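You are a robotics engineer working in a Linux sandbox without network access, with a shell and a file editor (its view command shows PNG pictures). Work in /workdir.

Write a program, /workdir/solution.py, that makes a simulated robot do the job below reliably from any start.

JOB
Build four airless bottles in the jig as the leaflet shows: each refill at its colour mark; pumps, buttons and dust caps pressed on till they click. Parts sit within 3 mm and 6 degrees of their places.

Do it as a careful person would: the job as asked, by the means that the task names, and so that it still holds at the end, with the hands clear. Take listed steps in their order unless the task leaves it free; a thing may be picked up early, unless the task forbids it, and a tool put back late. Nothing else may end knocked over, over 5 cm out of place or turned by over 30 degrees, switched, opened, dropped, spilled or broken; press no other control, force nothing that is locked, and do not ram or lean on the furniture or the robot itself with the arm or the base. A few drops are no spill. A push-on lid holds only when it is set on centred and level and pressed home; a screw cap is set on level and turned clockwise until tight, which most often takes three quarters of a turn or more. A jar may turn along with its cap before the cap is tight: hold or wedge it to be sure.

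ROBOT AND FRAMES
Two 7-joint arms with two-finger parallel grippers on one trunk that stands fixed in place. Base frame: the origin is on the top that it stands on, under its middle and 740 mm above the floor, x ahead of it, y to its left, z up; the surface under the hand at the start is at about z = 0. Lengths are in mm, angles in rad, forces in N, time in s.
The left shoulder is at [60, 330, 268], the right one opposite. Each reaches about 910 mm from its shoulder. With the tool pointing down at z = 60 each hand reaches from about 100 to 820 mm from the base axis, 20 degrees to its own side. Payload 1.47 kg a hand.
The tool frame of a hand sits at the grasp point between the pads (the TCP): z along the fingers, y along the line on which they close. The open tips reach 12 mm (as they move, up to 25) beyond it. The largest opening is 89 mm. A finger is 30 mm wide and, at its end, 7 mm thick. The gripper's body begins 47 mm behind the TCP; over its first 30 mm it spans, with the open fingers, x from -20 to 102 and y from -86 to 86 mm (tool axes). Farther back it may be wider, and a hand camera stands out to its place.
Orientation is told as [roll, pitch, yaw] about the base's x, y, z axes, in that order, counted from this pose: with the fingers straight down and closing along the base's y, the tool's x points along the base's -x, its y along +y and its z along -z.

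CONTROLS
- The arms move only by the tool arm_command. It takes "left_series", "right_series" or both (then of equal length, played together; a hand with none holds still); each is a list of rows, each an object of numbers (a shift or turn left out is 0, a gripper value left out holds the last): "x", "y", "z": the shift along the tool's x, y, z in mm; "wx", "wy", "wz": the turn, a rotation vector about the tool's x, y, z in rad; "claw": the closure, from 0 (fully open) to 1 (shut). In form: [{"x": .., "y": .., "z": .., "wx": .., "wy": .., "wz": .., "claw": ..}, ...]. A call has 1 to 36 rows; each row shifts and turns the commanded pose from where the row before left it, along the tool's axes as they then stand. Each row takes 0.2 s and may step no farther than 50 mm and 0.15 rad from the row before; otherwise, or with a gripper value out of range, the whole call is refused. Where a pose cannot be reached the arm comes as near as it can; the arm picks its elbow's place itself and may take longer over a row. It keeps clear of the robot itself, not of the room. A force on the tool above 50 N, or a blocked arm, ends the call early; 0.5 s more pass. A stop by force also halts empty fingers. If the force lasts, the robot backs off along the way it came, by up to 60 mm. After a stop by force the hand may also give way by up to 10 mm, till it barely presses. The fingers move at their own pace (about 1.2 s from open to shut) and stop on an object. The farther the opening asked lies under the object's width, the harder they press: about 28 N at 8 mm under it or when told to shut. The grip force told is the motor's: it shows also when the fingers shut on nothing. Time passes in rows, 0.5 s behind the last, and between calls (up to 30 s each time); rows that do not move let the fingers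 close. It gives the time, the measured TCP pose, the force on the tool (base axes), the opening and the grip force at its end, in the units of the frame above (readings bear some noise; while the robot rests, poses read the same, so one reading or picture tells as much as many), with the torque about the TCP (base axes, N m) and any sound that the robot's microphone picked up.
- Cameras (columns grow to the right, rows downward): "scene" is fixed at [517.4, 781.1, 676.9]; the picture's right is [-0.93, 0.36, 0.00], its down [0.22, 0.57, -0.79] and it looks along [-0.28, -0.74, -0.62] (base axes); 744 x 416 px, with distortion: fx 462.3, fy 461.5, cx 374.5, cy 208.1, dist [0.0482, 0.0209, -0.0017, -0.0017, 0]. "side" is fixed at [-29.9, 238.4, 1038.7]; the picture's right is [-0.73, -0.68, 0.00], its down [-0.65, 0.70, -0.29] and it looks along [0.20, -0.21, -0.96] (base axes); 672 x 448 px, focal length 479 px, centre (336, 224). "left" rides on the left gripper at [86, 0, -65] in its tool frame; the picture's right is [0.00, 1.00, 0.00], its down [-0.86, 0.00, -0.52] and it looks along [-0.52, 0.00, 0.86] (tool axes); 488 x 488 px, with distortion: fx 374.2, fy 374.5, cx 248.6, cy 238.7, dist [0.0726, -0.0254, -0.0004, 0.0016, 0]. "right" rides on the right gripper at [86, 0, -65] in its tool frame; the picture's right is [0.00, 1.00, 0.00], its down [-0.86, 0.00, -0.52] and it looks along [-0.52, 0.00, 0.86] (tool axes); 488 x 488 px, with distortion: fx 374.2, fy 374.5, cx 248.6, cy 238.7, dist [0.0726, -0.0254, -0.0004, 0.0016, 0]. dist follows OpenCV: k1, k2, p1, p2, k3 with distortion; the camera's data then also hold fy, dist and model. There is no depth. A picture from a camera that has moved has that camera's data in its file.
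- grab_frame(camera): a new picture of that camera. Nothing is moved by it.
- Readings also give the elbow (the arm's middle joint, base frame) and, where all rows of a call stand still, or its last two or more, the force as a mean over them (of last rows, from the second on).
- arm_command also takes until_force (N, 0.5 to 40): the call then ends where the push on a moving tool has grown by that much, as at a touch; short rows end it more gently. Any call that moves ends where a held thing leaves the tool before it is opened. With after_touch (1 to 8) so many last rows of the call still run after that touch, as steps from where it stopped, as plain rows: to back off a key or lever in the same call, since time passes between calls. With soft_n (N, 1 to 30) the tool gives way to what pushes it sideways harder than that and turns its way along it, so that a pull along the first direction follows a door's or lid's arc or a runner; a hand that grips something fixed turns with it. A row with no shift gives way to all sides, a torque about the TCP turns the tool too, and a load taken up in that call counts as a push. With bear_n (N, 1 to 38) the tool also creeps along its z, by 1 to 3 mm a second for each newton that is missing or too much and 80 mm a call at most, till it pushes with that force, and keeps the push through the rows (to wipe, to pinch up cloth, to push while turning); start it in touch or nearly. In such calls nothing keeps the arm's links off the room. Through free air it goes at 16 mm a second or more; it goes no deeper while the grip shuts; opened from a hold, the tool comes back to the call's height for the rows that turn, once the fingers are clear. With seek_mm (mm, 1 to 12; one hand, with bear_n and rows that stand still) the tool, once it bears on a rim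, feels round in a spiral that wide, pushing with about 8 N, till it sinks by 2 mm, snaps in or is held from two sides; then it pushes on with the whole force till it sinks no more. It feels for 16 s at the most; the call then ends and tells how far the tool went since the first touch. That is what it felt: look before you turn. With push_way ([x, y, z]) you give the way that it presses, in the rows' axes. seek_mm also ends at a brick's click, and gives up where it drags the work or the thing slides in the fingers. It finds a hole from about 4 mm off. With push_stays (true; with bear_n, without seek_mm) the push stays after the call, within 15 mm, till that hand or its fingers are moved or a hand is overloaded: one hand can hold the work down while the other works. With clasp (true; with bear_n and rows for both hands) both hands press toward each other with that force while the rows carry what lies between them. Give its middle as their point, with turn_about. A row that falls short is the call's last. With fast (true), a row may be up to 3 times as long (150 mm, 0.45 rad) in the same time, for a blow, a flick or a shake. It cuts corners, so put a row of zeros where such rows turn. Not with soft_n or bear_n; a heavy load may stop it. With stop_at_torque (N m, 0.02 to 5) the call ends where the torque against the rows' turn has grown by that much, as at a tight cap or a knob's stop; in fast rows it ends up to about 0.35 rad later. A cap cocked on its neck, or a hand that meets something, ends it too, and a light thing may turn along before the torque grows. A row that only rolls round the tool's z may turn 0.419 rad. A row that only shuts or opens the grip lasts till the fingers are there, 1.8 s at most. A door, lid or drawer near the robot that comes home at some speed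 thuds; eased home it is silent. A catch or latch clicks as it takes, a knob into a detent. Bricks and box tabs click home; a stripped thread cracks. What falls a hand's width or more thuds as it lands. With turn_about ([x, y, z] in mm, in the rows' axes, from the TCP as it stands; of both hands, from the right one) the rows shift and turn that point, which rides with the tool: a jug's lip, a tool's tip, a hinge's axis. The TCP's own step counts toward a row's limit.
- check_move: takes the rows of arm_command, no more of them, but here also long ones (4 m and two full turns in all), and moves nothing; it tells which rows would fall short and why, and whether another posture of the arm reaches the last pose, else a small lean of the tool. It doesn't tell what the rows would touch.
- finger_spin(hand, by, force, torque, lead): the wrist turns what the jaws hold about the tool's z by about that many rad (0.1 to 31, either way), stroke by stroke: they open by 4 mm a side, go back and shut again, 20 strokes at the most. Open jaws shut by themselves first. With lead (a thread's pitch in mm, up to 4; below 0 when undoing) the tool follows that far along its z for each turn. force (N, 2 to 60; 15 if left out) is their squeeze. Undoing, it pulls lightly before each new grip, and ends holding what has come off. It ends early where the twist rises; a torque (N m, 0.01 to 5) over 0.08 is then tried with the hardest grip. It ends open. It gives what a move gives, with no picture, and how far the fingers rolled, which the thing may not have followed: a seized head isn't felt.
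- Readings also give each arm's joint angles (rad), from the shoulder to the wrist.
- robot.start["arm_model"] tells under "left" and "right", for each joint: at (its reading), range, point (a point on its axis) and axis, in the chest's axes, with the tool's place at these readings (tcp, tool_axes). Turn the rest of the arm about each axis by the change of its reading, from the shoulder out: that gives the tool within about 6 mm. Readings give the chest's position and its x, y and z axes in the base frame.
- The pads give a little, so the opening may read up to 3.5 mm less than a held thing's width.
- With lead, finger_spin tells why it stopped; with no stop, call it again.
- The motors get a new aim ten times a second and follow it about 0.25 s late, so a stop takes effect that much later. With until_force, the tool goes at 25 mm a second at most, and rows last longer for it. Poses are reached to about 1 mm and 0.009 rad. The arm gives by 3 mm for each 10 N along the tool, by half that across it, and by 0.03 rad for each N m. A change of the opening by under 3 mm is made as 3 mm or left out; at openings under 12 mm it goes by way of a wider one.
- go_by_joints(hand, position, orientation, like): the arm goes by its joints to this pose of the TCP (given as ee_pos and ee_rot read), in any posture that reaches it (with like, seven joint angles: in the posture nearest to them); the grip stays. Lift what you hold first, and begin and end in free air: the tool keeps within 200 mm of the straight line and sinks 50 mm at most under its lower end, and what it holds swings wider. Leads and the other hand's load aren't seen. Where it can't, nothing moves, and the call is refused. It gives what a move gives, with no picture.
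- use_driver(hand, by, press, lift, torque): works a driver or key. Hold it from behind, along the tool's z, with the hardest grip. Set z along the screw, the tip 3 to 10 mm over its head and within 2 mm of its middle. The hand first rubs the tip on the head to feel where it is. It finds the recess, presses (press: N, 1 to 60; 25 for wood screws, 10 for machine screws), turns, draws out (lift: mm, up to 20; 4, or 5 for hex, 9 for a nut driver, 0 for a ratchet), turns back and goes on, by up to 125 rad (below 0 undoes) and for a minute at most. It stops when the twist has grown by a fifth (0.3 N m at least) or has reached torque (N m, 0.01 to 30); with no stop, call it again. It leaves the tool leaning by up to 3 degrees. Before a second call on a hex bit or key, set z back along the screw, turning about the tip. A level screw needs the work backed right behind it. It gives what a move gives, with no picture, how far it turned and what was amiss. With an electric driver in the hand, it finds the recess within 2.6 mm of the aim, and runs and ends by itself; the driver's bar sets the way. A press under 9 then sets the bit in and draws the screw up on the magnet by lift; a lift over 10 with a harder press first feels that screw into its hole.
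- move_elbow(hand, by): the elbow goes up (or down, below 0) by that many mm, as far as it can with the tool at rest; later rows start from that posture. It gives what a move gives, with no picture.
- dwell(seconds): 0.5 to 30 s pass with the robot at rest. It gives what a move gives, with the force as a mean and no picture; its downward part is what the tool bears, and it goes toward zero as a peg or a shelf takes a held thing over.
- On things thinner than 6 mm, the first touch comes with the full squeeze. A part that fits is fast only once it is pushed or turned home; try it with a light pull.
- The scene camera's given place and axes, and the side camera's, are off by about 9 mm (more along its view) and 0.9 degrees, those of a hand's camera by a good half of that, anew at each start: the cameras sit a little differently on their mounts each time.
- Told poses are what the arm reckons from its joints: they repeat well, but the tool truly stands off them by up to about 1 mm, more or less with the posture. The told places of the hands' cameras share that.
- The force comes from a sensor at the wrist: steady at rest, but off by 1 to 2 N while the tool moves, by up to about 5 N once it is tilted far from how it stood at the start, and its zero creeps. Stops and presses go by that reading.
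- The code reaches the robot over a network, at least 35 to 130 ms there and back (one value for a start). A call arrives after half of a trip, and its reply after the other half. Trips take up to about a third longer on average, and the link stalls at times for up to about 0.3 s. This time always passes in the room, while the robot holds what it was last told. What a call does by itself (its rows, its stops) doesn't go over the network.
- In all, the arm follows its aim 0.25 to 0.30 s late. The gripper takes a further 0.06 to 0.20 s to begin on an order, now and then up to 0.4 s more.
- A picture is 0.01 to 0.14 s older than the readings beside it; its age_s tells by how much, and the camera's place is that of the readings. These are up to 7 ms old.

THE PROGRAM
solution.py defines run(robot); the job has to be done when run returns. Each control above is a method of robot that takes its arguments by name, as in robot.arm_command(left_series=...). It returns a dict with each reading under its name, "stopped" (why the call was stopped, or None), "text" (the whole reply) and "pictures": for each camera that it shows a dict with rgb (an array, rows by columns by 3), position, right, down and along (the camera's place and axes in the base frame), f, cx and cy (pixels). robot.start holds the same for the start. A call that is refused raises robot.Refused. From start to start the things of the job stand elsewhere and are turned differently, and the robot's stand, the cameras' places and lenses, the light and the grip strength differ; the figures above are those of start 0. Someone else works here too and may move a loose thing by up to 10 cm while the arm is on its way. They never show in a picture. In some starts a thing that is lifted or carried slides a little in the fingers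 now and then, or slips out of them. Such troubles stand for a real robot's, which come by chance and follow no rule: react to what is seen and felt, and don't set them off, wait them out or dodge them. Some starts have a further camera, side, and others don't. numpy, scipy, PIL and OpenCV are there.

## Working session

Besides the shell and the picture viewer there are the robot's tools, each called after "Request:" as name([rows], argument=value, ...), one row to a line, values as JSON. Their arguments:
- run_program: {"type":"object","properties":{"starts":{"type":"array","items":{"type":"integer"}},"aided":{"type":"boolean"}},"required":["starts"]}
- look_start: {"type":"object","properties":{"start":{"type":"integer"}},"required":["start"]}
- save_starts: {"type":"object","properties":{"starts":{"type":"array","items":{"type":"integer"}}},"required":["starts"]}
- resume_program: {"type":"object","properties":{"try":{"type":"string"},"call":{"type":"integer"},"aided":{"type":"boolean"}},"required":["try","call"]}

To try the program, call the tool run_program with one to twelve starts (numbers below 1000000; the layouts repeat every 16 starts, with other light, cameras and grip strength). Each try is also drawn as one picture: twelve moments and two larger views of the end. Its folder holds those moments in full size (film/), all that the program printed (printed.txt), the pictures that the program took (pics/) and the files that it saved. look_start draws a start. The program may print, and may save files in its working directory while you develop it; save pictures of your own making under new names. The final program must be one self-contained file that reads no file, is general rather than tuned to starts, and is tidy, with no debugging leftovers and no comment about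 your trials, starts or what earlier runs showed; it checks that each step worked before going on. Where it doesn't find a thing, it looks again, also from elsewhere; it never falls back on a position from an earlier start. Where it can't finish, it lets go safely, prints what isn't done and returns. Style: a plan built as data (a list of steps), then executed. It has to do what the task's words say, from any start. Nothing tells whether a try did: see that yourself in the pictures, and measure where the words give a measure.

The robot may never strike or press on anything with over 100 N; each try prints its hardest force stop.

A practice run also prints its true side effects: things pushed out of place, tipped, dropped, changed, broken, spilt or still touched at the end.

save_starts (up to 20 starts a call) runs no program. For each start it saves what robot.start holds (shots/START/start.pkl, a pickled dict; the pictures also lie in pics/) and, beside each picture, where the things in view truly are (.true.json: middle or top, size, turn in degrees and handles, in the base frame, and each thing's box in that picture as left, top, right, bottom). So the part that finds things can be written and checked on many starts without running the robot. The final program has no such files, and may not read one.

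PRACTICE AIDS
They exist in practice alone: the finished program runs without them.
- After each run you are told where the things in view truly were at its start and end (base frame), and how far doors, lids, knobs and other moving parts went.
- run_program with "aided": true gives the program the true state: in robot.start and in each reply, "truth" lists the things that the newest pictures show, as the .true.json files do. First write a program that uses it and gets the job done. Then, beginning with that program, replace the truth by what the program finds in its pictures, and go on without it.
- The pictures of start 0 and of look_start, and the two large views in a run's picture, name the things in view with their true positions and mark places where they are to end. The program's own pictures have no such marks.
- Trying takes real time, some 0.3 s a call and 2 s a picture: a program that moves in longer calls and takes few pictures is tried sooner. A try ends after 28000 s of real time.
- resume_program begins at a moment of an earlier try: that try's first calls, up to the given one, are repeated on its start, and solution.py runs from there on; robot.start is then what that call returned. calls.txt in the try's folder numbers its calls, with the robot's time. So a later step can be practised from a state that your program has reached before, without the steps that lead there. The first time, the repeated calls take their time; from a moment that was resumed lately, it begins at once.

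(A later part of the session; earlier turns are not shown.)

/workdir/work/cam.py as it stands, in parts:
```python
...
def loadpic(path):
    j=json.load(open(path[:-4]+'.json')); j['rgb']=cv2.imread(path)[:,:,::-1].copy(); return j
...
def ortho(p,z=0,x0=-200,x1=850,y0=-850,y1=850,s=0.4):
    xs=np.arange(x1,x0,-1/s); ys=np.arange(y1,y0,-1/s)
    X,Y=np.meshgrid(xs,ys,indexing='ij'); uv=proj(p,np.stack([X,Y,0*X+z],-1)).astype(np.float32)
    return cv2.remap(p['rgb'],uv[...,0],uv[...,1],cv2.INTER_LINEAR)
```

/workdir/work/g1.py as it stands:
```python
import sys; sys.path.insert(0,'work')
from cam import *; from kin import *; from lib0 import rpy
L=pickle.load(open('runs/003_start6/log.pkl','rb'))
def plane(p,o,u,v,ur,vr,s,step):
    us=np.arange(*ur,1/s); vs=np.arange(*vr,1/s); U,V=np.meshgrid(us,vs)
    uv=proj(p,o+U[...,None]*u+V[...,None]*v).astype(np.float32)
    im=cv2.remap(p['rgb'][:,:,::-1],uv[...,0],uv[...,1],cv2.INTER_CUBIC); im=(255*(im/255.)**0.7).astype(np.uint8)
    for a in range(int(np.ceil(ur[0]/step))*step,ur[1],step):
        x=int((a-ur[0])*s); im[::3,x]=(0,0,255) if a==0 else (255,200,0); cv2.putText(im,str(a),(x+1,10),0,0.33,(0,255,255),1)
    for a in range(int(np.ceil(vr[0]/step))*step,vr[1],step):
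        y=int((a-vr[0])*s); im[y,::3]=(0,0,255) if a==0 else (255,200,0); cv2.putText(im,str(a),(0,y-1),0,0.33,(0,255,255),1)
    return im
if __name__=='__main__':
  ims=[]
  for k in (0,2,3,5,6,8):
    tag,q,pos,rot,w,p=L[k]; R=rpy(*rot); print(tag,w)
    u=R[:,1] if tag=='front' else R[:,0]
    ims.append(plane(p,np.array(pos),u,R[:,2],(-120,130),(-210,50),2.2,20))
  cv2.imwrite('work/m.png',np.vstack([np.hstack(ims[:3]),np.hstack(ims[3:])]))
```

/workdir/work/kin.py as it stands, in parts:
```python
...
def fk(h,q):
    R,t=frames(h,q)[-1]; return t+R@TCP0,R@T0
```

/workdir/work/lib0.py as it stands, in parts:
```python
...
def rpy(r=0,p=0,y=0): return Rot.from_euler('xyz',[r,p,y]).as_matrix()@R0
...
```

View /workdir/work/m.png

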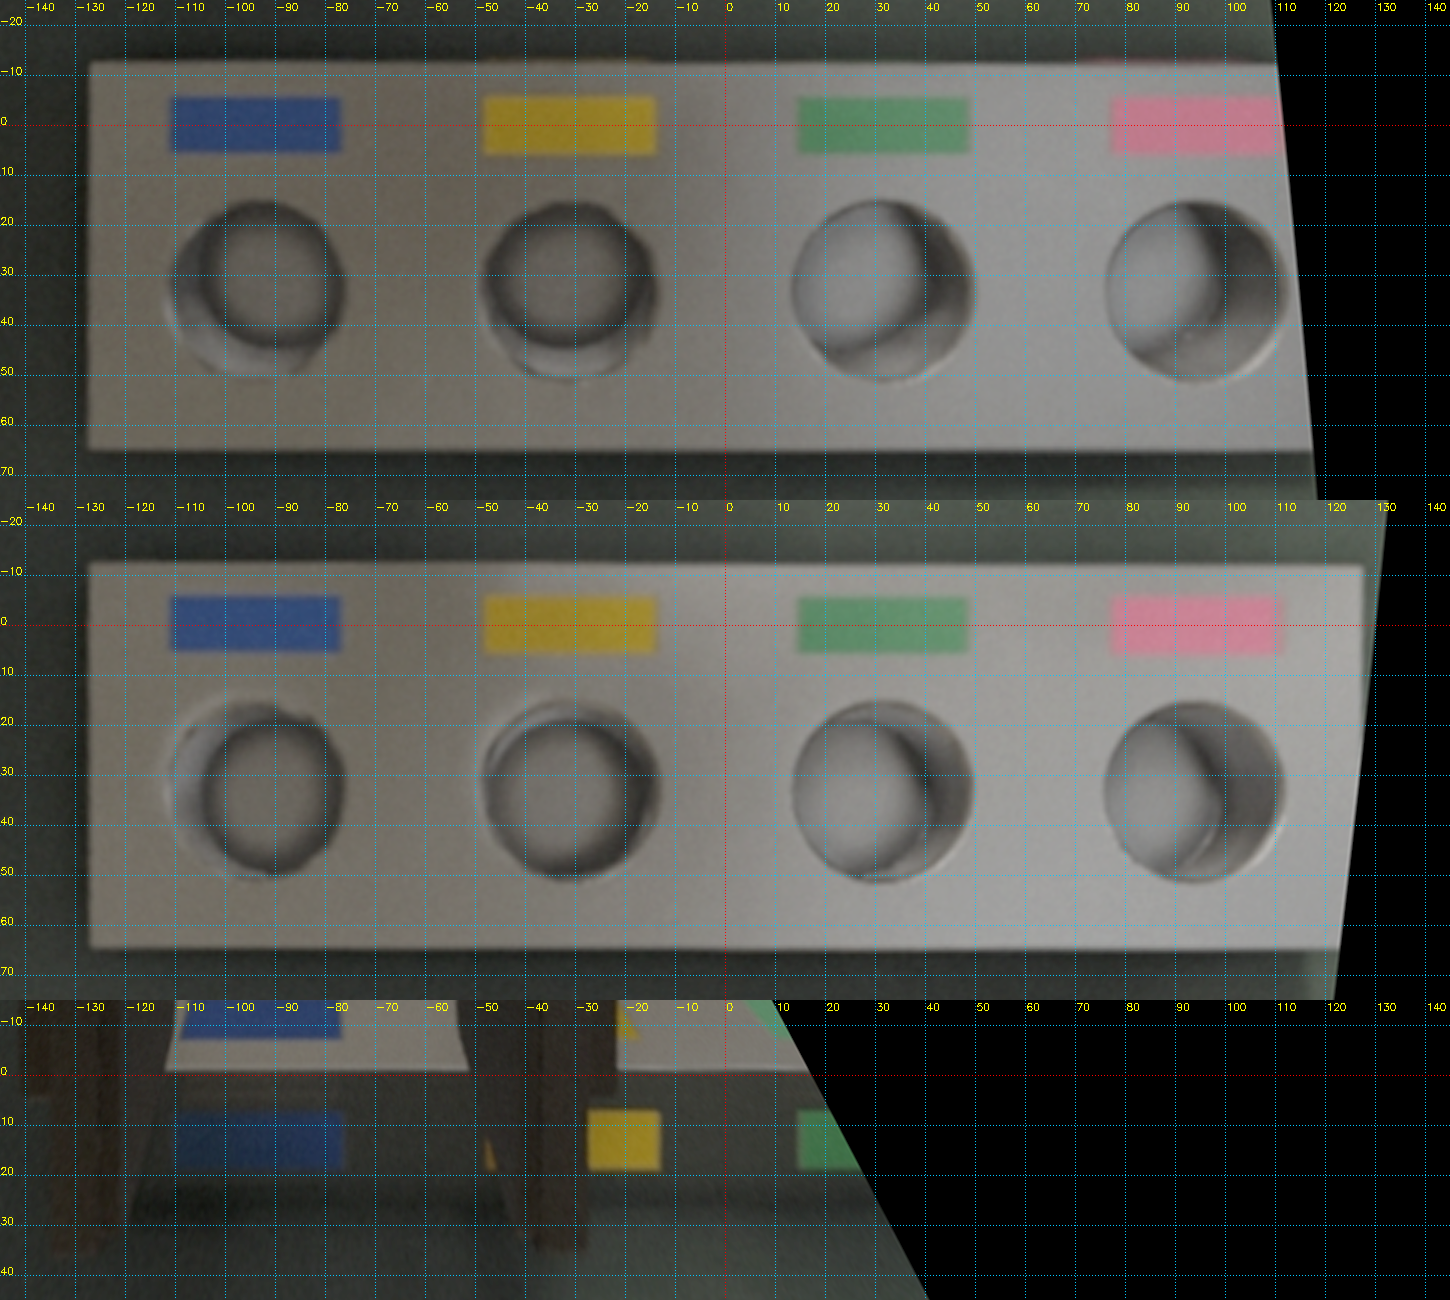

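```bash
cd /workdir
cat > work/c1.py <<'E'
import sys; sys.path.insert(0,'work')
from cam import *
ims=[]
for s in range(16):
  for c in ('scene',):
    p=loadpic(f'shots/{s}/pics/000_{c}.png'); o=cv2.GaussianBlur(ortho(p,z=10,x0=0,x1=700,y0=-700,y1=700,s=0.5),(0,0),1.5).astype(float)+4
    l=np.log(o); a=l[...,1]-l[...,0]; b=l[...,1]-l[...,2]
    core=(slice(130,250),slice(220,480)); v=o[core].mean(-1); d=(v<np.percentile(v,50))&(v>6)
    a0,b0=np.median(a[core][d]),np.median(b[core][d])
    wood=(slice(285,320),slice(220,480)); dw=a[wood]<np.percentile(a[wood],30)
    m=(a>a0-0.1)&(abs(b-b0)<0.15)&(o.mean(-1)<2.2*np.median(v))&(o.mean(-1)>6)
    m=cv2.morphologyEx(m.astype(np.uint8),cv2.MORPH_OPEN,np.ones((7,7)))
    ys=np.where(m.sum(0)>25)[0]; xs=np.where(m.sum(1)>40)[0]
    print(s,c,'mat',round(a0,2),round(b0,2),np.median(v).round(),'wood',np.median(a[wood][dw]).round(2),np.median(b[wood][dw]).round(2),np.median(o[wood].mean(-1)).round(),'x',700-2*xs[-1],700-2*xs[0],'y',700-2*ys[-1],700-2*ys[0], 2*(xs[-1]-xs[0]),2*(ys[-1]-ys[0]))
    v=o.astype(np.uint8)[:,:,::-1].copy(); v[m>0,2]=160; ims.append(cv2.resize(v,None,fx=.5,fy=.5))
cv2.imwrite('work/m.png',np.vstack([np.hstack(ims[i:i+4]) for i in range(0,16,4)]))
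E
python3 work/c1.py
```

```text
0 scene mat 0.14 0.18 51.0 wood -0.16 0.26 120.0 x 200 520 y -326 506 320 832
1 scene mat 0.08 0.14 56.0 wood -0.17 0.31 134.0 x 192 510 y -534 322 318 856
2 scene mat 0.17 0.11 64.0 wood -0.13 0.21 143.0 x 206 532 y -406 464 326 870
3 scene mat 0.17 0.11 57.0 wood -0.12 0.21 134.0 x 206 524 y -316 556 318 872
4 scene mat 0.13 0.08 61.0 wood -0.13 0.19 126.0 x 184 500 y -330 538 316 868
5 scene mat 0.15 0.14 58.0 wood -0.14 0.23 134.0 x 192 512 y -340 556 320 896
6 scene mat 0.1 0.14 46.0 wood -0.17 0.24 114.0 x 184 508 y -512 326 324 838
7 scene mat 0.15 0.1 68.0 wood -0.12 0.2 165.0 x 198 516 y -406 398 318 804
8 scene mat 0.15 0.14 69.0 wood -0.14 0.26 156.0 x 152 464 y -358 484 312 842
9 scene mat 0.09 0.14 70.0 wood -0.19 0.23 153.0 x 180 504 y -338 558 324 896
10 scene mat 0.13 0.13 51.0 wood -0.13 0.22 127.0 x 192 510 y -396 448 318 844
11 scene mat 0.15 0.11 59.0 wood -0.15 0.19 134.0 x 184 492 y -396 460 308 856
12 scene mat 0.11 0.08 48.0 wood -0.13 0.2 122.0 x 190 508 y -388 422 318 810
13 scene mat 0.21 0.1 65.0 wood -0.09 0.17 136.0 x 124 436 y -282 586 312 868
14 scene mat 0.1 0.17 54.0 wood -0.07 0.07 133.0 x 184 494 y -282 556 310 838
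15 scene mat 0.08 0.13 51.0 wood -0.18 0.24 128.0 x 142 452 y -438 374 310 812
```

View /workdir/work/m.png

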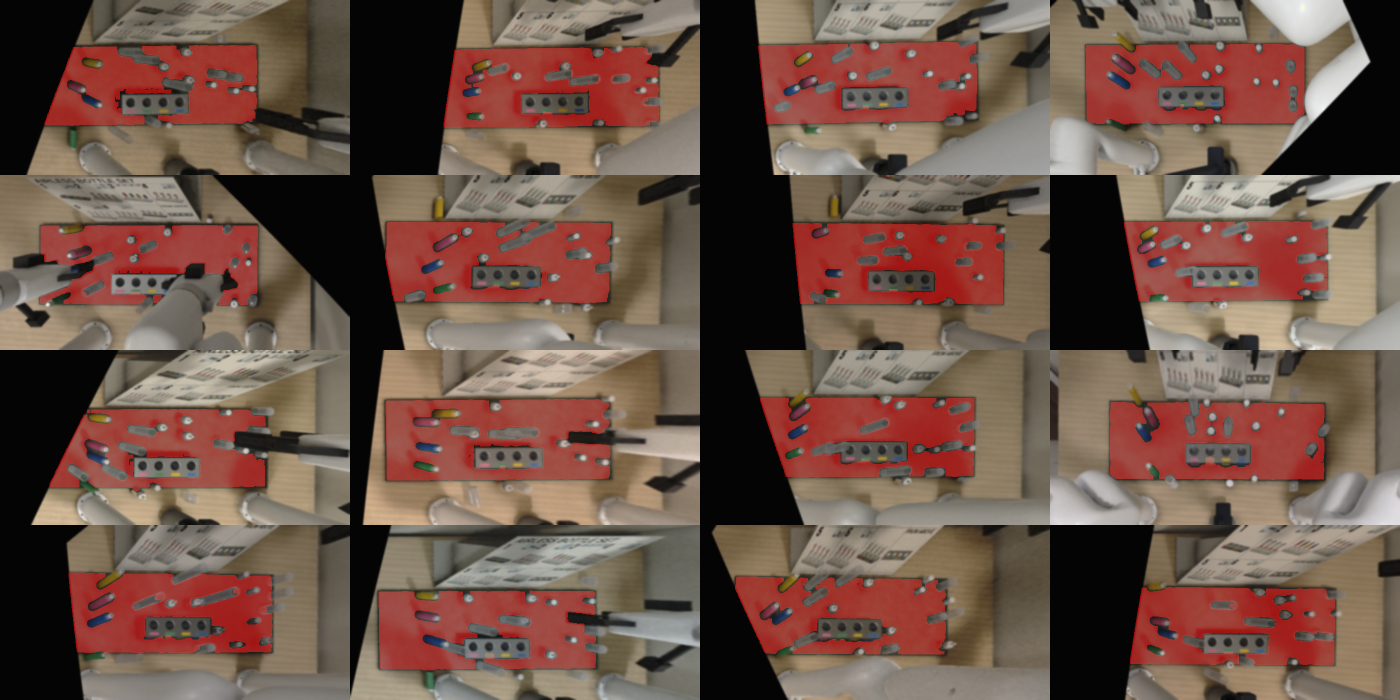

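```bash
cd /workdir; cat > work/k1.py <<'E'
import sys; sys.path.insert(0,'work')
from g1 import *
np.set_printoptions(suppress=True,precision=2,linewidth=150)
L=pickle.load(open('runs/004_start6/log.pkl','rb'))
for tag,c,r,p in L[:40:2]:
    R=rpy(*r[c+'_ee_rot']); pos=np.array(r[c+'_ee_pos']); C=np.array([p['right'],p['down'],p['along']]).T
    f,Rf=fk(c,r[c+'_joint angles'])
    M=R.T@C
    print(tag,c,R.T@(p['position']-pos),1000*Rot.from_matrix(np.array([[0,1,0],[-.856,0,-.517],[-.517,0,.856]])@M).as_rotvec(),'fk',f-pos,1000*Rot.from_matrix(Rf@R.T).as_rotvec())
E
python3 work/k1.py; sed -n 2,12p runs/004_start6/printed.txt | cut -c1-200
```

```text
jig left [ 86.6  -0.5 -63.6] [-1.53 -2.24 -0.74] fk [ 0.26  0.62 -0.07] [ 0.6  -1.53 -0.44]
jig left [ 86.99  -0.14 -63.66] [-0.65 -2.13 -0.72] fk [-0.39 -0.04  0.27] [ 0.24 -0.55 -0.81]
jig left [ 86.47   0.39 -63.58] [-0.24  0.56  0.37] fk [ 0.25  0.6  -0.74] [2.58 1.62 0.68]
jig left [ 85.77   0.73 -63.95] [-0.01  1.49  0.67] fk [-0.48 -0.18  0.02] [-1.35  1.1  -0.3 ]
jig left [ 86.04  -0.54 -64.15] [-0.66 -2.04 -1.24] fk [-0.   -0.24  0.22] [-1.29  0.78 -0.91]
jig right [ 85.85  -0.39 -64.67] [-2.47 -2.22 -0.26] fk [ 0.19 -0.04 -0.05] [-2.   -1.69  1.  ]
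jig right [ 85.76  -0.01 -64.82] [-1.05 -0.72 -0.18] fk [-0.11  0.32  0.16] [1.65 0.12 0.4 ]
jig right [ 85.76  -0.01 -64.82] [-1.01 -0.73 -0.59] fk [-0.11  0.32  0.16] [1.65 0.12 0.4 ]
jig right [ 85.76  -0.01 -64.82] [-1.01 -0.83 -0.6 ] fk [-0.11  0.32  0.16] [1.65 0.12 0.4 ]
shell_pre left [ 86.43  -0.8  -63.93] [-0.7 -1.9 -1.5] fk [-0.48  0.   -0.35] [ 0.28  1.35 -1.35]
shell_grip left [ 86.33  -0.83 -63.63] [-1.47 -0.91 -0.23] fk [-0.61 -0.74  0.  ] [ 0.15 -0.69 -2.39]
shell_side right [ 86.61  -0.59 -64.78] [ 0.74  0.73 -0.55] fk [ 0.22  0.21 -0.24] [0.26 1.16 0.14]
shell_below right [ 86.87  -0.28 -64.28] [ 0.62 -0.58 -4.26] fk [-0.16  0.42 -0.21] [1.53 1.73 1.08]
refill_at left [ 86.2   -0.74 -63.9 ] [-0.5  -1.24 -1.53] fk [-0.01 -0.46 -0.09] [-0.09  0.27 -1.8 ]
refill_held left [ 86.2   -0.54 -64.  ] [-0.67 -2.35 -1.13] fk [ 0.32 -0.09 -0.13] [-0.89 -0.24  0.33]
refill_side2 right [ 86.52  -0.14 -64.73] [ 1.94  0.8  -0.31] fk [-0.65  0.49  0.17] [-0.79 -0.14  1.72]
pump_pre left [ 86.63  -0.67 -63.33] [-0.56 -0.93 -1.14] fk [-0.62  0.26 -0.9 ] [ 1.48  1.26 -0.22]
pump_grip left [ 86.11  -0.45 -63.56] [-1.3  -2.19 -1.38] fk [-0.76 -0.8  -0.04] [-2.13  1.12 -1.12]
pump_side right [ 86.91  -0.25 -64.5 ] [ 1.44 -0.92 -1.43] fk [ 0.16  0.11 -0.18] [-0.07 -0.36 -0.95]
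pump_below right [ 86.64   0.23 -64.06] [ 1.07 -0.11 -3.31] fk [ 0.23 -0.19 -0.22] [-0.24  0.01 -1.19]
go left [ 239.1 -120.   177.9] err [-0.4  0.1 -0.1] [0.002 0.    0.002] None [0.3, -0.1, 0.0] 88.8 [0.745, 0.112, 0.461, 2.07, -0.063, 0.974, -1.901] t 3.0
go left [ 290.6 -120.   200. ] err [ 0.4 -0.2  0.4] [-0.006  0.003 -0.002] None [-0.4, 0.1, -0.1] 88.8 [0.586, 0.34, 0.421, 1.723, 0.209, 1.33, -2.217] t 4.3
go left [ 249.5 -143.2  207.6] err [ 0.3  0.1 -0.4] [ 0.003 -0.003  0.003] None [-0.4, 0.0, 0.1] 88.8 [0.773, 0.134, 0.4, 1.963, 0.042, 1.018, -1.192] t 6.4
go left [ 272.  -165.2  234.7] err [-0.7  0.1 -0.1] [ 0.006  0.002 -0.003] None [-0.2, 0.0, 0.0] 88.8 [0.827, 0.169, 0.347, 1.848, -0.021, 1.047, -0.396] t 8.2
go left [ 271.6 -119.6  210.8] err [-0.2 -0.   0.3] [-0.008 -0.004  0.001] None [-0.3, 0.1, 0.0] 88.8 [0.822, -0.072, 0.342, 2.264, -0.159, 0.672, 0.538] t 10.3
go left [ 304.9 -120.1  177.9] err [ 1.  -0.5 -0.8] [ 0.003 -0.    -0.004] None [-0.4, 0.4, -0.1] 88.8 [0.789, 0.204, 0.302, 1.95, -0.073, 1.002, 1.121] t 12.2
go left [ 253.4 -120.   200. ] err [-0.1  0.5 -0.1] [-0.002 -0.     0.006] None [0.1, 0.0, -0.2] 88.8 [0.953, 0.03, 0.361, 2.147, -0.504, 0.923, 1.618] t 13.4
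go left [ 272.  -108.6  249.5] err [-0.9 -0.6  0. ] [ 0.002  0.006 -0.006] None [-0.3, 0.6, 0.2] 88.8 [1.112, -0.178, -0.051, 2.292, 0.293, 0.703, -0.71] t 16.5
go left [ 223.6 -120.   203.6] err [ 0.4 -0.2 -0.1] [ 0.005 -0.004 -0.003] None [-0.3, -0.1, 0.5] 88.8 [1.194, 0.058, 0.03, 2.044, -0.007, 1.042, -1.918] t 19.6
go left [400 250 300] err [-1.7  2.5 -1.2] [-0.005 -0.002  0.009] None [0.0, 0.0, -0.3] 88.8 [0.944, -0.557, -0.567, 2.26, -0.291, 1.368, -2.627] t 22.2
go right [ 239.1 -120.   177.9] err [-0.2 -0.2 -0.4] [-0.005 -0.002 -0.   ] None [0.2, -0.3, 0.4] 88.8 [-0.499, -1.47, 1.0, 2.642, 1.011, 1.738, 3.063] t 24.4
```

```bash
cd /workdir; mkdir -p src; cat > src/a_head.py <<'E'
"""Build four airless bottles in the jig, in the leaflet's order.

The hand cameras are calibrated on the jig and find the loose parts from above. The plan is a list
of steps, one for each part; a step finds the part again, stands it up if need be, carries it to its
bottle, seats it and checks the result. Lengths are in mm, angles in rad, forces in N, and poses
are 4 x 4 matrices in the base frame.
"""
import itertools
import math
from dataclasses import dataclass, field

import cv2
import numpy as np
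from scipy import ndimage
from scipy.spatial.transform import Rotation

HANDS = ("left", "right")
EX, EY, UP = np.eye(3)


class Trouble(Exception):
    """Something did not work out; the step may be tried again."""


# ------------------------------------------------------------------------------------ geometry

def unit(v):
    v = np.asarray(v, float)
    return v / np.maximum(np.linalg.norm(v, axis=-1, keepdims=True), 1e-12)


def turn(rotvec):
    return Rotation.from_rotvec(rotvec).as_matrix()


def rotvec(matrix):
    return Rotation.from_matrix(matrix).as_rotvec()


def pose(axes=np.eye(3), origin=(0, 0, 0)):
    out = np.eye(4)
    out[:3, :3], out[:3, 3] = axes, origin
    return out


def moved(frame, shift):
    return pose(frame[:3, :3], frame[:3, 3] + shift)


def place(frame, points):
    return np.asarray(points, float) @ frame[:3, :3].T + frame[:3, 3]


def inverse(frame):
    return pose(frame[:3, :3].T, -frame[:3, :3].T @ frame[:3, 3])


def between(a, b, share):
    """The pose that lies this share of the way from a to b."""
    return pose(a[:3, :3] @ turn(share * rotvec(a[:3, :3].T @ b[:3, :3])), a[:3, 3] + share * (b[:3, 3] - a[:3, 3]))


def angle(a, b):
    return math.acos(np.clip(unit(a) @ unit(b), -1, 1))


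def swing(a, b):
    """The smallest rotation that takes direction a to direction b."""
    axis = np.cross(a, b)
    return turn(angle(a, b) * unit(axis if np.linalg.norm(axis) > 1e-9 else across(a)[0]))


def across(axis):
    """Two unit vectors at right angles to the axis and to each other."""
    u = unit(np.cross(axis, EX if abs(axis[0]) < 0.8 else EY))
    return u, np.cross(axis, u)


FINGERS_DOWN = np.diag([-1.0, 1.0, -1.0])


def tool_axes(yaw, tilt=0.0):
    """Fingers down, turned by yaw, then tilted about the closing line (above 0 lifts the camera's side)."""
    return turn(yaw * UP) @ turn(tilt * EY) @ FINGERS_DOWN
E
cat > src/b_kin.py <<'E'


# ---------------------------------------------------------------------------------- the arms' shape
# All of it is given for the right arm, stretched upward on its foot. The left arm is its mirror image.

FOOT = np.array([60.0, -330.0, 0.0])
JOINT_POINTS = np.array([[0, 0, 268], [0, 0, 268], [0, 0, 561], [52.5, 0, 561], [-25, 0, 903.5], [-25, 0, 903.5], [-101, 0, 1000.5]])
TOOL_AT_ZERO = pose(np.diag([-1.0, -1.0, 1.0]), [-101, 0, 1150.4])
JOINT_LOW = np.array([-3.054, -2.024, -3.054, -0.052, -3.054, -1.658, -3.054])
JOINT_HIGH = np.array([3.054, 2.059, 3.054, 3.159, 3.054, 3.106, 3.054])
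JOINT_MARGIN = np.array([0.1, 0.1, 0.1, 0.04, 0.1, 0.1, 0.12])
MIRROR = {"right": np.eye(4), "left": np.diag([1.0, -1.0, 1.0, 1.0])}
CAMERA_MOUNT = pose(np.array([[0, 1, 0], [-0.8562, 0, -0.5166], [-0.5166, 0, 0.8562]]).T, [86.3, 0, -64.2])

# Capsules round the links: link, one end, other end, radius.
LINK_CAPSULES = [
    (0, (0, 0, 0), (0, 0, 150), 50), (1, (0, 0, 200), (0, 0, 268), 54),
    (2, (0, 68, 268), (0, 68, 365), 54), (2, (0, 0, 375), (0, 0, 375), 50),
    (3, (0, 0, 440), (5, 0, 500), 46), (3, (52, 32, 561), (52, -40, 561), 52),
    (4, (52, -78, 561), (-20, -68, 648), 50), (4, (-25, -10, 655), (-25, 0, 755), 46),
    (5, (-25, -25, 800), (-25, -52, 903), 42), (6, (-25, 22, 903), (-101, 0, 913), 46),
    (6, (-62, 0, 950), (-62, 0, 950), 38), (6, (-101, 0, 950), (-101, 0, 985), 44)]


def link_balls():
    balls = []
    for link, a, b, radius in LINK_CAPSULES:
        count = 1 + math.ceil(np.linalg.norm(np.subtract(b, a)) / 45)
        balls += [(link, *centre, radius) for centre in np.linspace(a, b, count)]
    balls = np.array(balls)
    return balls[:, 0].astype(int), balls[:, 1:4], balls[:, 4]


BALL_LINK, BALL_CENTRE, BALL_RADIUS = link_balls()


def tip_reach(opening):
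    """How far the fingertips stand beyond the TCP at this opening."""
    return float(np.interp(opening, [0, 15, 35, 50, 62, 75, 89], [24.2, 25, 24.7, 23.2, 21, 17.5, 12]))


def gripper_balls(opening):
    """Balls (x, y, z, radius) in the tool frame that cover the gripper and its camera."""
    tip, half = tip_reach(opening), opening / 2
    knuckle_y = np.interp(opening, [0, 35, 45, 89], [46, 61, 66, 78])
    knuckle_z = np.interp(opening, [0, 35, 45, 89], [-44, -47, -51, -68])
    side = [(x, half + 3.5, tip - back, 4) for x in (-11.5, -4, 4, 11.5) for back in (3.7, 10)]
    side += [(x, half + 6.8, tip - back, 7.5) for x in (-8, 0, 8) for back in (19, 32)]
    side += [(0, half + 11, tip - 44, 12), (0, (half + 11 + knuckle_y) / 2, (tip - 44 + knuckle_z) / 2, 12), (0, knuckle_y, knuckle_z, 13)]
    side += [(x, y, -58, 14) for x in (-11, 11) for y in (14, 42)]
    side += [(0, 29, -80, 31), (0, 22, -115, 37), (-47, 8, -93, 17), (-47, 8, -111, 17)]
    middle = [(96, 0, -84, 24), (66, 0, -106, 13), (48, 0, -118, 13)]
    return np.array(side + [(x, -y, z, r) for x, y, z, r in side] + middle, float)


def axis_turns(index, angles):
    """Rotation matrices about z (even joints) or y (odd joints)."""
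    cos, sin = np.cos(angles), np.sin(angles)
    out = np.tile(np.eye(3), (len(angles), 1, 1))
    i, j = (0, 1) if index % 2 == 0 else (2, 0)
    out[:, i, i], out[:, j, j], out[:, j, i], out[:, i, j] = cos, cos, sin, -sin
    return out


def link_frames(hand, postures):
    """For each posture, the motions of the foot and the seven links away from the stretched pose."""
    postures = np.atleast_2d(postures)
    frames = np.empty((len(postures), 8, 4, 4))
    frames[:, 0] = MIRROR[hand] @ pose(origin=FOOT)
    for i, point in enumerate(JOINT_POINTS):
        joint = np.tile(np.eye(4), (len(postures), 1, 1))
        joint[:, :3, :3] = axis_turns(i, postures[:, i])
        joint[:, :3, 3] = point - joint[:, :3, :3] @ point
        frames[:, i + 1] = frames[:, i] @ joint
    return frames


def tool_poses(hand, frames):
    return frames[:, 7] @ TOOL_AT_ZERO @ MIRROR[hand]


def tool_pose(hand, posture):
    return tool_poses(hand, link_frames(hand, posture))[0]


def postures_for(hand, target):
    """Postures within the joint limits that reach the target, one set for each angle of the last joint."""
    last = pose(origin=-FOOT) @ MIRROR[hand] @ target @ MIRROR[hand] @ inverse(TOOL_AT_ZERO)
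    q7 = np.tile(np.arange(-2.92, 2.93, 0.04), 2)
    wrist_axes = last[:3, :3] @ axis_turns(6, -q7)
    reach = place(last, JOINT_POINTS[6]) - wrist_axes @ (JOINT_POINTS[6] - JOINT_POINTS[5]) - JOINT_POINTS[0]
    upper, fore = JOINT_POINTS[3] - JOINT_POINTS[0], JOINT_POINTS[5] - JOINT_POINTS[3]
    bend = ((reach ** 2).sum(1) - upper @ upper - fore @ fore) / (2 * np.linalg.norm(upper) * np.linalg.norm(fore))
    q4 = angle(upper, fore) + np.arccos(np.clip(bend, -1, 1))
    elbow = axis_turns(3, q4)
    line, line_now, hinge = unit(upper + elbow @ fore), unit(reach), wrist_axes[:, :, 1]
    along = (elbow[:, :, 2] * line).sum(1)
    aside = elbow[:, :, 2] - along[:, None] * line
    hinge_along = (hinge * line_now).sum(1)
    hinge_aside = hinge - hinge_along[:, None] * line_now
    cos = -along * hinge_along / np.maximum(np.linalg.norm(aside, axis=1) * np.linalg.norm(hinge_aside, axis=1), 1e-9)
    sin = np.sqrt(np.clip(1 - cos ** 2, 0, 1)) * np.repeat([1, -1], len(q7) // 2)
    aside_now = cos[:, None] * unit(hinge_aside) + sin[:, None] * np.cross(line_now, unit(hinge_aside))
    arm = np.stack([line_now, aside_now, np.cross(line_now, aside_now)], 2) @ np.stack([line, unit(aside), np.cross(line, unit(aside))], 1)
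    wrist = (arm @ elbow).transpose(0, 2, 1) @ wrist_axes
    found = np.column_stack([
        np.arctan2(arm[:, 1, 2], arm[:, 0, 2]), np.arccos(np.clip(arm[:, 2, 2], -1, 1)), np.arctan2(arm[:, 2, 1], -arm[:, 2, 0]),
        q4, np.arctan2(-wrist[:, 0, 1], wrist[:, 1, 1]), np.arctan2(-wrist[:, 2, 0], wrist[:, 2, 2]), q7])
    found = found[(bend < 0.985) & (bend > -1) & (abs(cos) <= 1)]
    flipped = found * [1, -1, 1, 1, 1, 1, 1] - np.pi * np.sign(found) * [1, 0, 1, 0, 0, 0, 0]
    found = np.vstack([found, flipped])
    return found[within_limits(found)]


def within_limits(postures, share=1.0):
    return ((postures > JOINT_LOW + share * JOINT_MARGIN) & (postures < JOINT_HIGH - share * JOINT_MARGIN)).all(-1)


def follow(hand, posture, target):
    """The postures passed when the tool goes straight to the target with least joint motion; None if it can't."""
    start = tool_pose(hand, posture)
    length = np.linalg.norm(target[:3, 3] - start[:3, 3]) + 200 * np.linalg.norm(rotvec(start[:3, :3].T @ target[:3, :3]))
    count, path = max(1, math.ceil(length / 12)), [np.array(posture, float)]
    handed = np.linalg.det(MIRROR[hand])
    for i in range(1, count + 1):
        aim, q = between(start, target, i / count), path[-1]
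        for _ in range(2):
            frames = link_frames(hand, q)
            now = tool_poses(hand, frames)[0]
            axes = handed * np.array([frames[0, j, :3, 2 - j % 2] for j in range(7)])
            points = np.array([place(frames[0, j], JOINT_POINTS[j]) for j in range(7)])
            jacobian = np.vstack([np.cross(axes, now[:3, 3] - points).T, 200 * axes.T])
            error = np.r_[aim[:3, 3] - now[:3, 3], 200 * rotvec(aim[:3, :3] @ now[:3, :3].T)]
            q = q + jacobian.T @ np.linalg.solve(jacobian @ jacobian.T + 4 * np.eye(6), error)
        if np.linalg.norm(error) > 4 or not within_limits(q, 0.3) or abs(q - path[-1]).max() > 0.3:
            return None
        path.append(q)
    return np.array(path)
E
cat > work/t_kin.py <<'E'
import sys,re,time,pickle
exec(open('src/a_head.py').read()+open('src/b_kin.py').read())
np.set_printoptions(suppress=True,precision=3,linewidth=150)
L=pickle.load(open('runs/004_start6/log.pkl','rb'))
prev=None
for tag,c,r,p in L[:24]:
    q=np.array(r[c+'_joint angles']); T=tool_pose(c,q)
    t=time.time(); Q=postures_for(c,T); t=time.time()-t
    e=abs(tool_poses(c,link_frames(c,Q))-T).max() if len(Q) else -1
    f=None
    if prev and prev[0]==c:
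        f=follow(c,prev[1],T)
    print(c,(T[:3,3]-r[c+'_ee_pos']).round(1),len(Q),round(e,4),abs(Q-q).max(1).min().round(2) if len(Q) else 0,round(t*1000,1),None if f is None else f[-1]-q)
    prev=(c,q)
E
python3 work/t_kin.py
```

```text
left [ 0.3  0.6 -0.1] 130 0.0 0.17 0.9 None
left [ 0.1  0.6 -0.2] 76 0.0 0.07 0.5 [ 0.004 -0.001 -0.004 -0.     0.001  0.    -0.001]
left [-0.4 -0.   0.3] 114 0.0 0.07 0.5 [ 0.006 -0.    -0.007 -0.     0.001  0.    -0.001]
left [ 0.8 -0.1  0.4] 96 0.0 0.03 0.5 [ 0.007 -0.    -0.008  0.     0.002 -0.    -0.001]
left [ 0.2  0.6 -0.7] 143 0.0 0.19 0.5 [ 0.009  0.    -0.008 -0.    -0.001  0.     0.001]
left [-0.6  0.2 -0.3] 113 0.0 0.01 0.5 [ 0.006 -0.    -0.007  0.     0.002 -0.    -0.001]
left [-0.5 -0.2  0. ] 149 0.0 0.56 0.5 [-0.001  0.     0.001 -0.    -0.     0.     0.   ]
left [-0.   0.4 -0.4] 138 0.0 0.05 0.5 [ 0.029 -0.    -0.028  0.    -0.008 -0.001  0.006]
left [-0.  -0.2  0.2] 130 0.0 0.04 0.5 [ 0.039 -0.    -0.04   0.     0.003 -0.    -0.002]
right [-0.1  0.2 -0.2] 189 0.0 0.29 0.5 None
right [ 0.2 -0.  -0. ] 170 0.0 0.06 0.4 None
right [ 0.   0.3 -0. ] 175 0.0 0.22 0.4 None
right [-0.1  0.3  0.2] 176 0.0 0.24 0.4 None
right [-0.1  0.3  0.2] 176 0.0 0.24 0.4 None
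right [-0.1  0.3  0.2] 176 0.0 0.24 0.4 None
right [-0.   0.3  0.2] 176 0.0 0.24 0.4 None
right [-0.1  0.3  0.2] 176 0.0 0.24 0.4 None
right [ 0.2 -0.3 -0.1] 188 0.0 0.2 0.4 None
left [-0.5  0.  -0.4] 151 0.0 0.06 0.4 None
left [-0.6 -0.6  0.1] 151 0.0 0.87 0.4 [ 0.01  0.   -0.01  0.    0.    0.   -0.  ]
left [-0.6 -0.7  0. ] 151 0.0 0.86 0.4 [ 0.  0. -0.  0.  0.  0. -0.]
left [0.3 0.1 0.6] 95 0.0 0.09 0.4 [-0.001  0.     0.001  0.     0.    -0.    -0.   ]
right [ 0.2  0.2 -0.2] 228 0.0 0.09 0.5 None
right [ 0.2 -0.3 -0.1] 229 0.0 0.08 0.4 [-0.002 -0.     0.001 -0.     0.     0.001 -0.   ]
```

```bash
cd /workdir; cat > src/c_world.py <<'E'


# ------------------------------------------------------------------------------ parts and workplace

@dataclass(frozen=True)
class Shape:
    """A round part. Heights count from its lower end as it stands in the bottle."""
    name: str
    bands: tuple        # radius, lower and upper height of each cylinder that it is made of
    grip: tuple         # the heights between which it may be gripped

    @property
    def radius(self):
        return self.bands[0][0]

    @property
    def height(self):
        return self.bands[-1][2]


SHELL = Shape("shell", ((16, 0, 74),), (0, 74))
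REFILL = Shape("refill", ((13, 0, 70), (7.5, 70, 80)), (0, 70))
PUMP = Shape("pump", ((16, 0, 18), (13, 18, 25), (3, 25, 36)), (0, 18))
BUTTON = Shape("button", ((11.5, 0, 17),), (0, 17))
CAP = Shape("dust cap", ((16, 0, 33),), (0, 33))


@dataclass(eq=False)
class Part:
    shape: Shape
    foot: np.ndarray
    axis: np.ndarray
    colour: str = None
    score: float = 0.0

    def at(self, height):
        return self.foot + height * self.axis

    @property
    def centre(self):
        return self.at(self.shape.height / 2)

    def carried(self, motion):
        return Part(self.shape, place(motion, self.foot), motion[:3, :3] @ self.axis, self.colour, self.score)

    def gap(self, points):
        offset = points - self.foot
        along = offset @ self.axis
        aside = np.sqrt(np.maximum((offset ** 2).sum(-1) - along ** 2, 0))
        return np.min([corner_gap(aside - r, np.maximum(low - along, along - high)) for r, low, high in self.shape.bands], 0)

    def balls(self):
        radius, height = self.shape.radius, self.shape.height
        return np.array([[*self.at(h), radius] for h in np.linspace(radius / 2, height - radius / 2, 2 + int(height // 20))])


def corner_gap(*overhangs):
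    """Distance from a box-like body, given how far a point lies beyond each of its faces."""
    return np.sqrt(sum(np.maximum(o, 0) ** 2 for o in overhangs)) + np.minimum(np.max(overhangs, 0), 0)


def box_gap(points, frame, low, high):
    local = place(inverse(frame), points)
    return corner_gap(*np.moveaxis(np.maximum(np.subtract(low, local), local - high), -1, 0))


MAT_SIZE, MAT_TOP = np.array([320.0, 880.0]), 10.0
WALL_BEYOND_MAT = np.array([215.0, 185.0])
JIG_LOW, JIG_HIGH = np.array([-45.5, -127.5, -26.2]), np.array([32.0, 127.5, 0.0])
JIG_TOP = 36.2


@dataclass
class World:
    mat_low: np.ndarray
    mat_high: np.ndarray
    jig: np.ndarray = None          # frame on its top, amid the holes; y runs along the row
    leaflet: np.ndarray = None      # frame amid its lower edge; y along that edge, z up the sheet
    loose: list = field(default_factory=list)
    fitted: list = field(default_factory=list)

    def floor(self, points):
        on_mat = ((points[..., :2] > self.mat_low) & (points[..., :2] < self.mat_high)).all(-1)
        return MAT_TOP * on_mat

    def room_gap(self, points):
        """Distance to the table, the mat, the walls, the leaflet, the jig and the robot's trunk."""
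        x, y, z = np.moveaxis(points, -1, 0)
        gaps = [z, box_gap(points, np.eye(4), [*self.mat_low, -50], [*self.mat_high, MAT_TOP]),
                self.mat_high[0] + WALL_BEYOND_MAT[0] - x, y - self.mat_low[1] + WALL_BEYOND_MAT[1],
                self.mat_high[1] + WALL_BEYOND_MAT[1] + 100 - y,
                corner_gap(np.hypot(x, y) - 50, z - 130), np.hypot(x + 20 + 0.2 * z, y) - 45]
        if self.leaflet is None:
            gaps.append(corner_gap(0.85 * (self.mat_high[0] - x) + 0.52 * z, z - 300))
        else:
            gaps.append(box_gap(points, self.leaflet, LEAFLET_LOW, LEAFLET_HIGH))
        if self.jig is not None:
            gaps.append(box_gap(points, self.jig, JIG_LOW, JIG_HIGH))
        return np.min(gaps, 0)

    def gap(self, points, ignore=()):
        out = self.room_gap(points)
        for part in self.loose + self.fitted:
            near = ((points - part.centre) ** 2).sum(-1) < 150 ** 2
            if part not in ignore and near.any():
                out[near] = np.minimum(out[near], part.gap(points[near]))
        return out


def ball_margin(radius):
    """The room that a ball of the robot needs round its middle."""
    return radius + np.clip(0.3 * radius, 1, 12)
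E
cat > src/d_arm.py <<'E'


# -------------------------------------------------------------------------------------- the arms

HOME = np.array([0.0, -0.3, 0.0, 1.9, 0.0, 1.4, 0.0])
JOINT_COST = np.array([1.0, 1.0, 0.7, 0.7, 0.5, 0.4, 0.15])
WIDEST = 89.0


class Rig:
    """The robot with its latest readings."""

    def __init__(self, robot, world):
        self.robot, self.world, self.state = robot, world, dict(robot.start)
        self.arms = {hand: Arm(self, hand) for hand in HANDS}

    def call(self, control, **arguments):
        reply = getattr(self.robot, control)(**arguments)
        self.state.update(reply)
        return reply


class Arm:
    def __init__(self, rig, hand):
        self.rig, self.world, self.hand = rig, rig.world, hand
        self.mount = CAMERA_MOUNT       # where the camera truly sits in the tool frame
        self.held = None                # the part in the fingers, in the tool frame
        self.random = np.random.default_rng(0)

    def reading(self, name):
        return np.array(self.rig.state[f"{self.hand}_{name}"], float)

    @property
    def other(self):
        return self.rig.arms[HANDS[1 - HANDS.index(self.hand)]]

    @property
    def posture(self):
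        return self.reading("joint angles")

    @property
    def opening(self):
        return float(self.reading("grip_width"))

    @property
    def tool(self):
        return pose(Rotation.from_euler("xyz", self.reading("ee_rot")).as_matrix() @ FINGERS_DOWN, self.reading("ee_pos"))

    def load(self):
        """Balls round the gripper and what it holds, in the tool frame."""
        balls = gripper_balls(self.opening)
        return balls if self.held is None else np.vstack([balls, self.held.balls()])

    def balls(self, postures, load):
        frames = link_frames(self.hand, postures)
        links, tools = frames[:, BALL_LINK], tool_poses(self.hand, frames)
        centres = np.concatenate([np.einsum("nbij,bj->nbi", links[..., :3, :3], BALL_CENTRE) + links[..., :3, 3],
                                  load[:, :3] @ tools[:, :3, :3].transpose(0, 2, 1) + tools[:, None, :3, 3]], 1)
        return centres, np.r_[BALL_RADIUS, load[:, 3]], np.r_[BALL_LINK, np.full(len(load), 7)]

    def clearance(self, postures, load, ignore=(), other=None):
        """For each posture, the room left over; other is the other arm's posture if not its present one."""
        centres, radii, links = self.balls(postures, load)
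        moving, outer, inner = links > 1, links > 4, links < 3
        gaps = [(self.world.gap(centres[:, moving], ignore) - ball_margin(radii[moving])).min(1)]
        theirs, their_radii, _ = self.other.balls(self.other.posture if other is None else other, self.other.load())
        for a, a_radii, b, b_radii, margin in ((centres[:, outer], radii[outer], centres[:, inner], radii[inner], 8),
                                               (centres[:, moving], radii[moving], theirs, their_radii, 20)):
            squares = (a ** 2).sum(-1)[:, :, None] + (b ** 2).sum(-1)[:, None] - 2 * a @ b.transpose(0, 2, 1)
            gaps.append((np.sqrt(np.maximum(squares, 0)) - a_radii[:, None] - b_radii).min((1, 2)) - margin)
        return np.min(gaps, 0)

    def best_postures(self, target, load, ignore=(), other=None):
        """Free postures at the target as (cost, posture), the most natural first."""
        found = postures_for(self.hand, target)
        cost = 0.5 * (found[:, 2] ** 2 + found[:, 4] ** 2) + 0.25 * abs(found - self.posture) @ JOINT_COST
        cost += 4 * np.maximum(0.3 - np.minimum(found - JOINT_LOW, JOINT_HIGH - found), 0).sum(1)
        keep = np.argsort(cost)[:160]
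        if not len(keep):
            return []
        room = self.clearance(found[keep], load, ignore, other)
        cost = cost[keep] + np.maximum(25 - room, 0) / 25
        return [(cost[i], found[keep[i]]) for i in np.argsort(cost) if room[i] > 0]

    def route(self, goal):
        """Postures to pass on a free way to the goal posture, or None."""
        start, load = self.posture, self.load()
        ends = self.clearance([start, goal], load)

        def free(a, b, wanted):
            way = np.linspace(a, b, 3 + int(abs(b - a) @ JOINT_COST / 0.04))
            from_ends = [abs(way - end) @ JOINT_COST for end in (start, goal)]
            needed = np.min([np.full(len(way), wanted)] + [room - 2 + 40 * far for room, far in zip(ends, from_ends)], 0)
            return all((self.clearance(way[i::4], load) > needed[i::4]).all() for i in (2, 0, 1, 3) if i < len(way))

        for wanted in (20, 6):
            if free(start, goal, wanted):
                return [goal]
            for spread in np.linspace(0.15, 1.2, 120):
                middle = (start + goal) / 2
                via = middle + self.random.uniform() * min(spread, 1) * (HOME - middle) * (JOINT_COST > 0.2) + spread * self.random.normal(size=7) / 2
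                if within_limits(via) and self.clearance(via, load)[0] > wanted and free(start, via, wanted) and free(via, goal, wanted):
                    return [via, goal]
        return None

    def go(self, goal):
        """Go by the joints to a posture, in legs short enough to keep to the checked way."""
        route = self.route(goal)
        if route is None:
            raise Trouble(f"the {self.hand} arm finds no free way")
        for corner in route:
            start = self.posture
            for leg in np.linspace(start, corner, 2 + int((abs(corner - start) * JOINT_COST ** 0.5).max() / 0.7))[1:]:
                target = tool_pose(self.hand, leg)
                try:
                    reply = self.rig.call("go_by_joints", hand=self.hand, position=target[:3, 3].tolist(), like=leg.tolist(),
                                          orientation=Rotation.from_matrix(target[:3, :3] @ FINGERS_DOWN).as_euler("xyz").tolist())
                except self.rig.robot.Refused as refusal:
                    raise Trouble(f"the {self.hand} arm's move was refused: {refusal}") from None
                self.expect_no_stop(reply)

    def reach(self, targets):
        """Go to the most natural of these tool poses."""
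        options = sorted((option for target in targets for option in self.best_postures(target, self.load())[:2]), key=lambda o: o[0])
        for _, posture in options[:4]:
            if self.route(posture) is not None:
                return self.go(posture)
        raise Trouble(f"the {self.hand} arm can't reach its aim")

    def expect_no_stop(self, reply):
        if reply["stopped"]:
            raise Trouble(f"the {self.hand} arm was {reply['stopped']}")

    def command(self, rows, **options):
        try:
            return self.rig.call("arm_command", **{f"{self.hand}_series": rows}, **options)
        except self.rig.robot.Refused as refusal:
            raise Trouble(f"the {self.hand} arm's move was refused: {refusal}") from None

    def rows_to(self, target, step):
        start = self.tool
        shift, spin = target[:3, 3] - start[:3, 3], rotvec(start[:3, :3].T @ target[:3, :3])
        count = min(34, max(1, math.ceil(np.linalg.norm(shift) / step), math.ceil(np.linalg.norm(spin) / 0.12)))
        return [dict(zip(("x", "y", "z", "wx", "wy", "wz"), map(float, np.r_[between(start, target, i / count)[:3, :3].T @ shift, spin] / count)))
                for i in range(count)]

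    def line(self, target, step=30.0):
        """Move the tool straight to the target through free air."""
        self.expect_no_stop(self.command(self.rows_to(target, step)))
        if np.linalg.norm(self.tool[:3, 3] - target[:3, 3]) > 8:
            raise Trouble(f"the {self.hand} arm fell short of its aim")

    def set_opening(self, opening):
        self.command([{"claw": float(np.clip(1 - opening / WIDEST, 0, 1))}])

    def picture(self):
        return self.rig.call("grab_frame", camera=self.hand)["pictures"][self.hand]
E
cat > work/survey.py <<'E'
import pickle
def proj0(p,X):
    R=np.array([p['right'],p['down'],p['along']],float); Y=(np.asarray(X,float)-p['position'])@R.T
    x=Y[...,0]/Y[...,2]; y=Y[...,1]/Y[...,2]
    k1,k2,p1,p2,k3=p.get('dist',[0]*5); r2=x*x+y*y; g=1+k1*r2+k2*r2*r2+k3*r2**3
    uv=np.stack([p['f']*x*g+p['cx'],p.get('fy',p['f'])*y*g+p['cy']],-1); uv[(Y[...,2]<1)|(r2>1.3)]=-1000
    return uv
def mat0(p):
    X,Y=np.meshgrid(np.arange(700,0,-2.),np.arange(700,-700,-2.),indexing='ij'); uv=proj0(p,np.stack([X,Y,0*X+10],-1)).astype(np.float32)
    o=cv2.GaussianBlur(cv2.remap(p['rgb'],uv[...,0],uv[...,1],cv2.INTER_LINEAR),(0,0),1.5).astype(float)+4
    l=np.log(o); a=l[...,1]-l[...,0]; b=l[...,1]-l[...,2]
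    core=(slice(130,250),slice(220,480)); v=o[core].mean(-1); d=(v<np.percentile(v,50))&(v>6)
    a0,b0=np.median(a[core][d]),np.median(b[core][d])
    m=(a>a0-0.1)&(abs(b-b0)<0.15)&(o.mean(-1)<2.2*np.median(v))&(o.mean(-1)>6)
    m=cv2.morphologyEx(m.astype(np.uint8),cv2.MORPH_OPEN,np.ones((7,7)))
    ys=np.where(m.sum(0)>25)[0]; xs=np.where(m.sum(1)>40)[0]
    return np.array([700-2*xs[-1],700-2*ys[-1]],float)
def eye_poses(target,dist,pitch,yaws):
    out=[]
    for yaw in yaws:
        T=pose(tool_axes(yaw,pitch)); C=T@CAMERA_MOUNT
        out.append(moved(T,target-dist*C[:3,2]-C[:3,3]))
    return out
def run(robot):
    lo=mat0(robot.start['pictures']['scene']); W=World(lo,lo+MAT_SIZE); rig=Rig(robot,W); log=[]
    def pic(tag,a):
        p=a.picture(); log.append((tag,a.hand,{k:v for k,v in rig.state.items() if k not in('pictures','text')},p))
        print(tag,a.hand,a.posture,round(a.clearance(a.posture,a.load())[0]),rig.state['t'])
    def park(a):
        y=W.mat_low[1]+40 if a.hand=='right' else W.mat_high[1]-40
        a.reach([pose(tool_axes(yaw),[330,np.clip(abs(y),400,480)*np.sign(y),480]) for yaw in np.arange(-3,3.2,.5)])
    yaws=np.arange(-3,3.2,0.5)
    for h,cols in (('left',(4,3,2)),('right',(0,1))):
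        a=rig.arms[h]; park(a.other)
        for n,c in enumerate(cols):
            for x in ((50,290),(290,50))[n%2]:
                try: a.reach(eye_poses(np.array([lo[0]+x,lo[1]+50+195*c,10]),400,0.54,yaws)); pic('survey',a)
                except Trouble as e: print('TROUBLE',e)
        J=np.array([lo[0]+100,lo[1]+440,36])
        for yaw in (0,1.57,3.14,-1.57):
            try: a.reach(eye_poses(J,270,0.1,[yaw-.3,yaw,yaw+.3])); pic('jig',a)
            except Trouble as e: print('TROUBLE',e)
    pickle.dump((lo,log),open('log.pkl','wb'))
E
cat src/a_head.py src/b_kin.py src/c_world.py src/d_arm.py work/survey.py > solution.py
```

```text
(no output)
```

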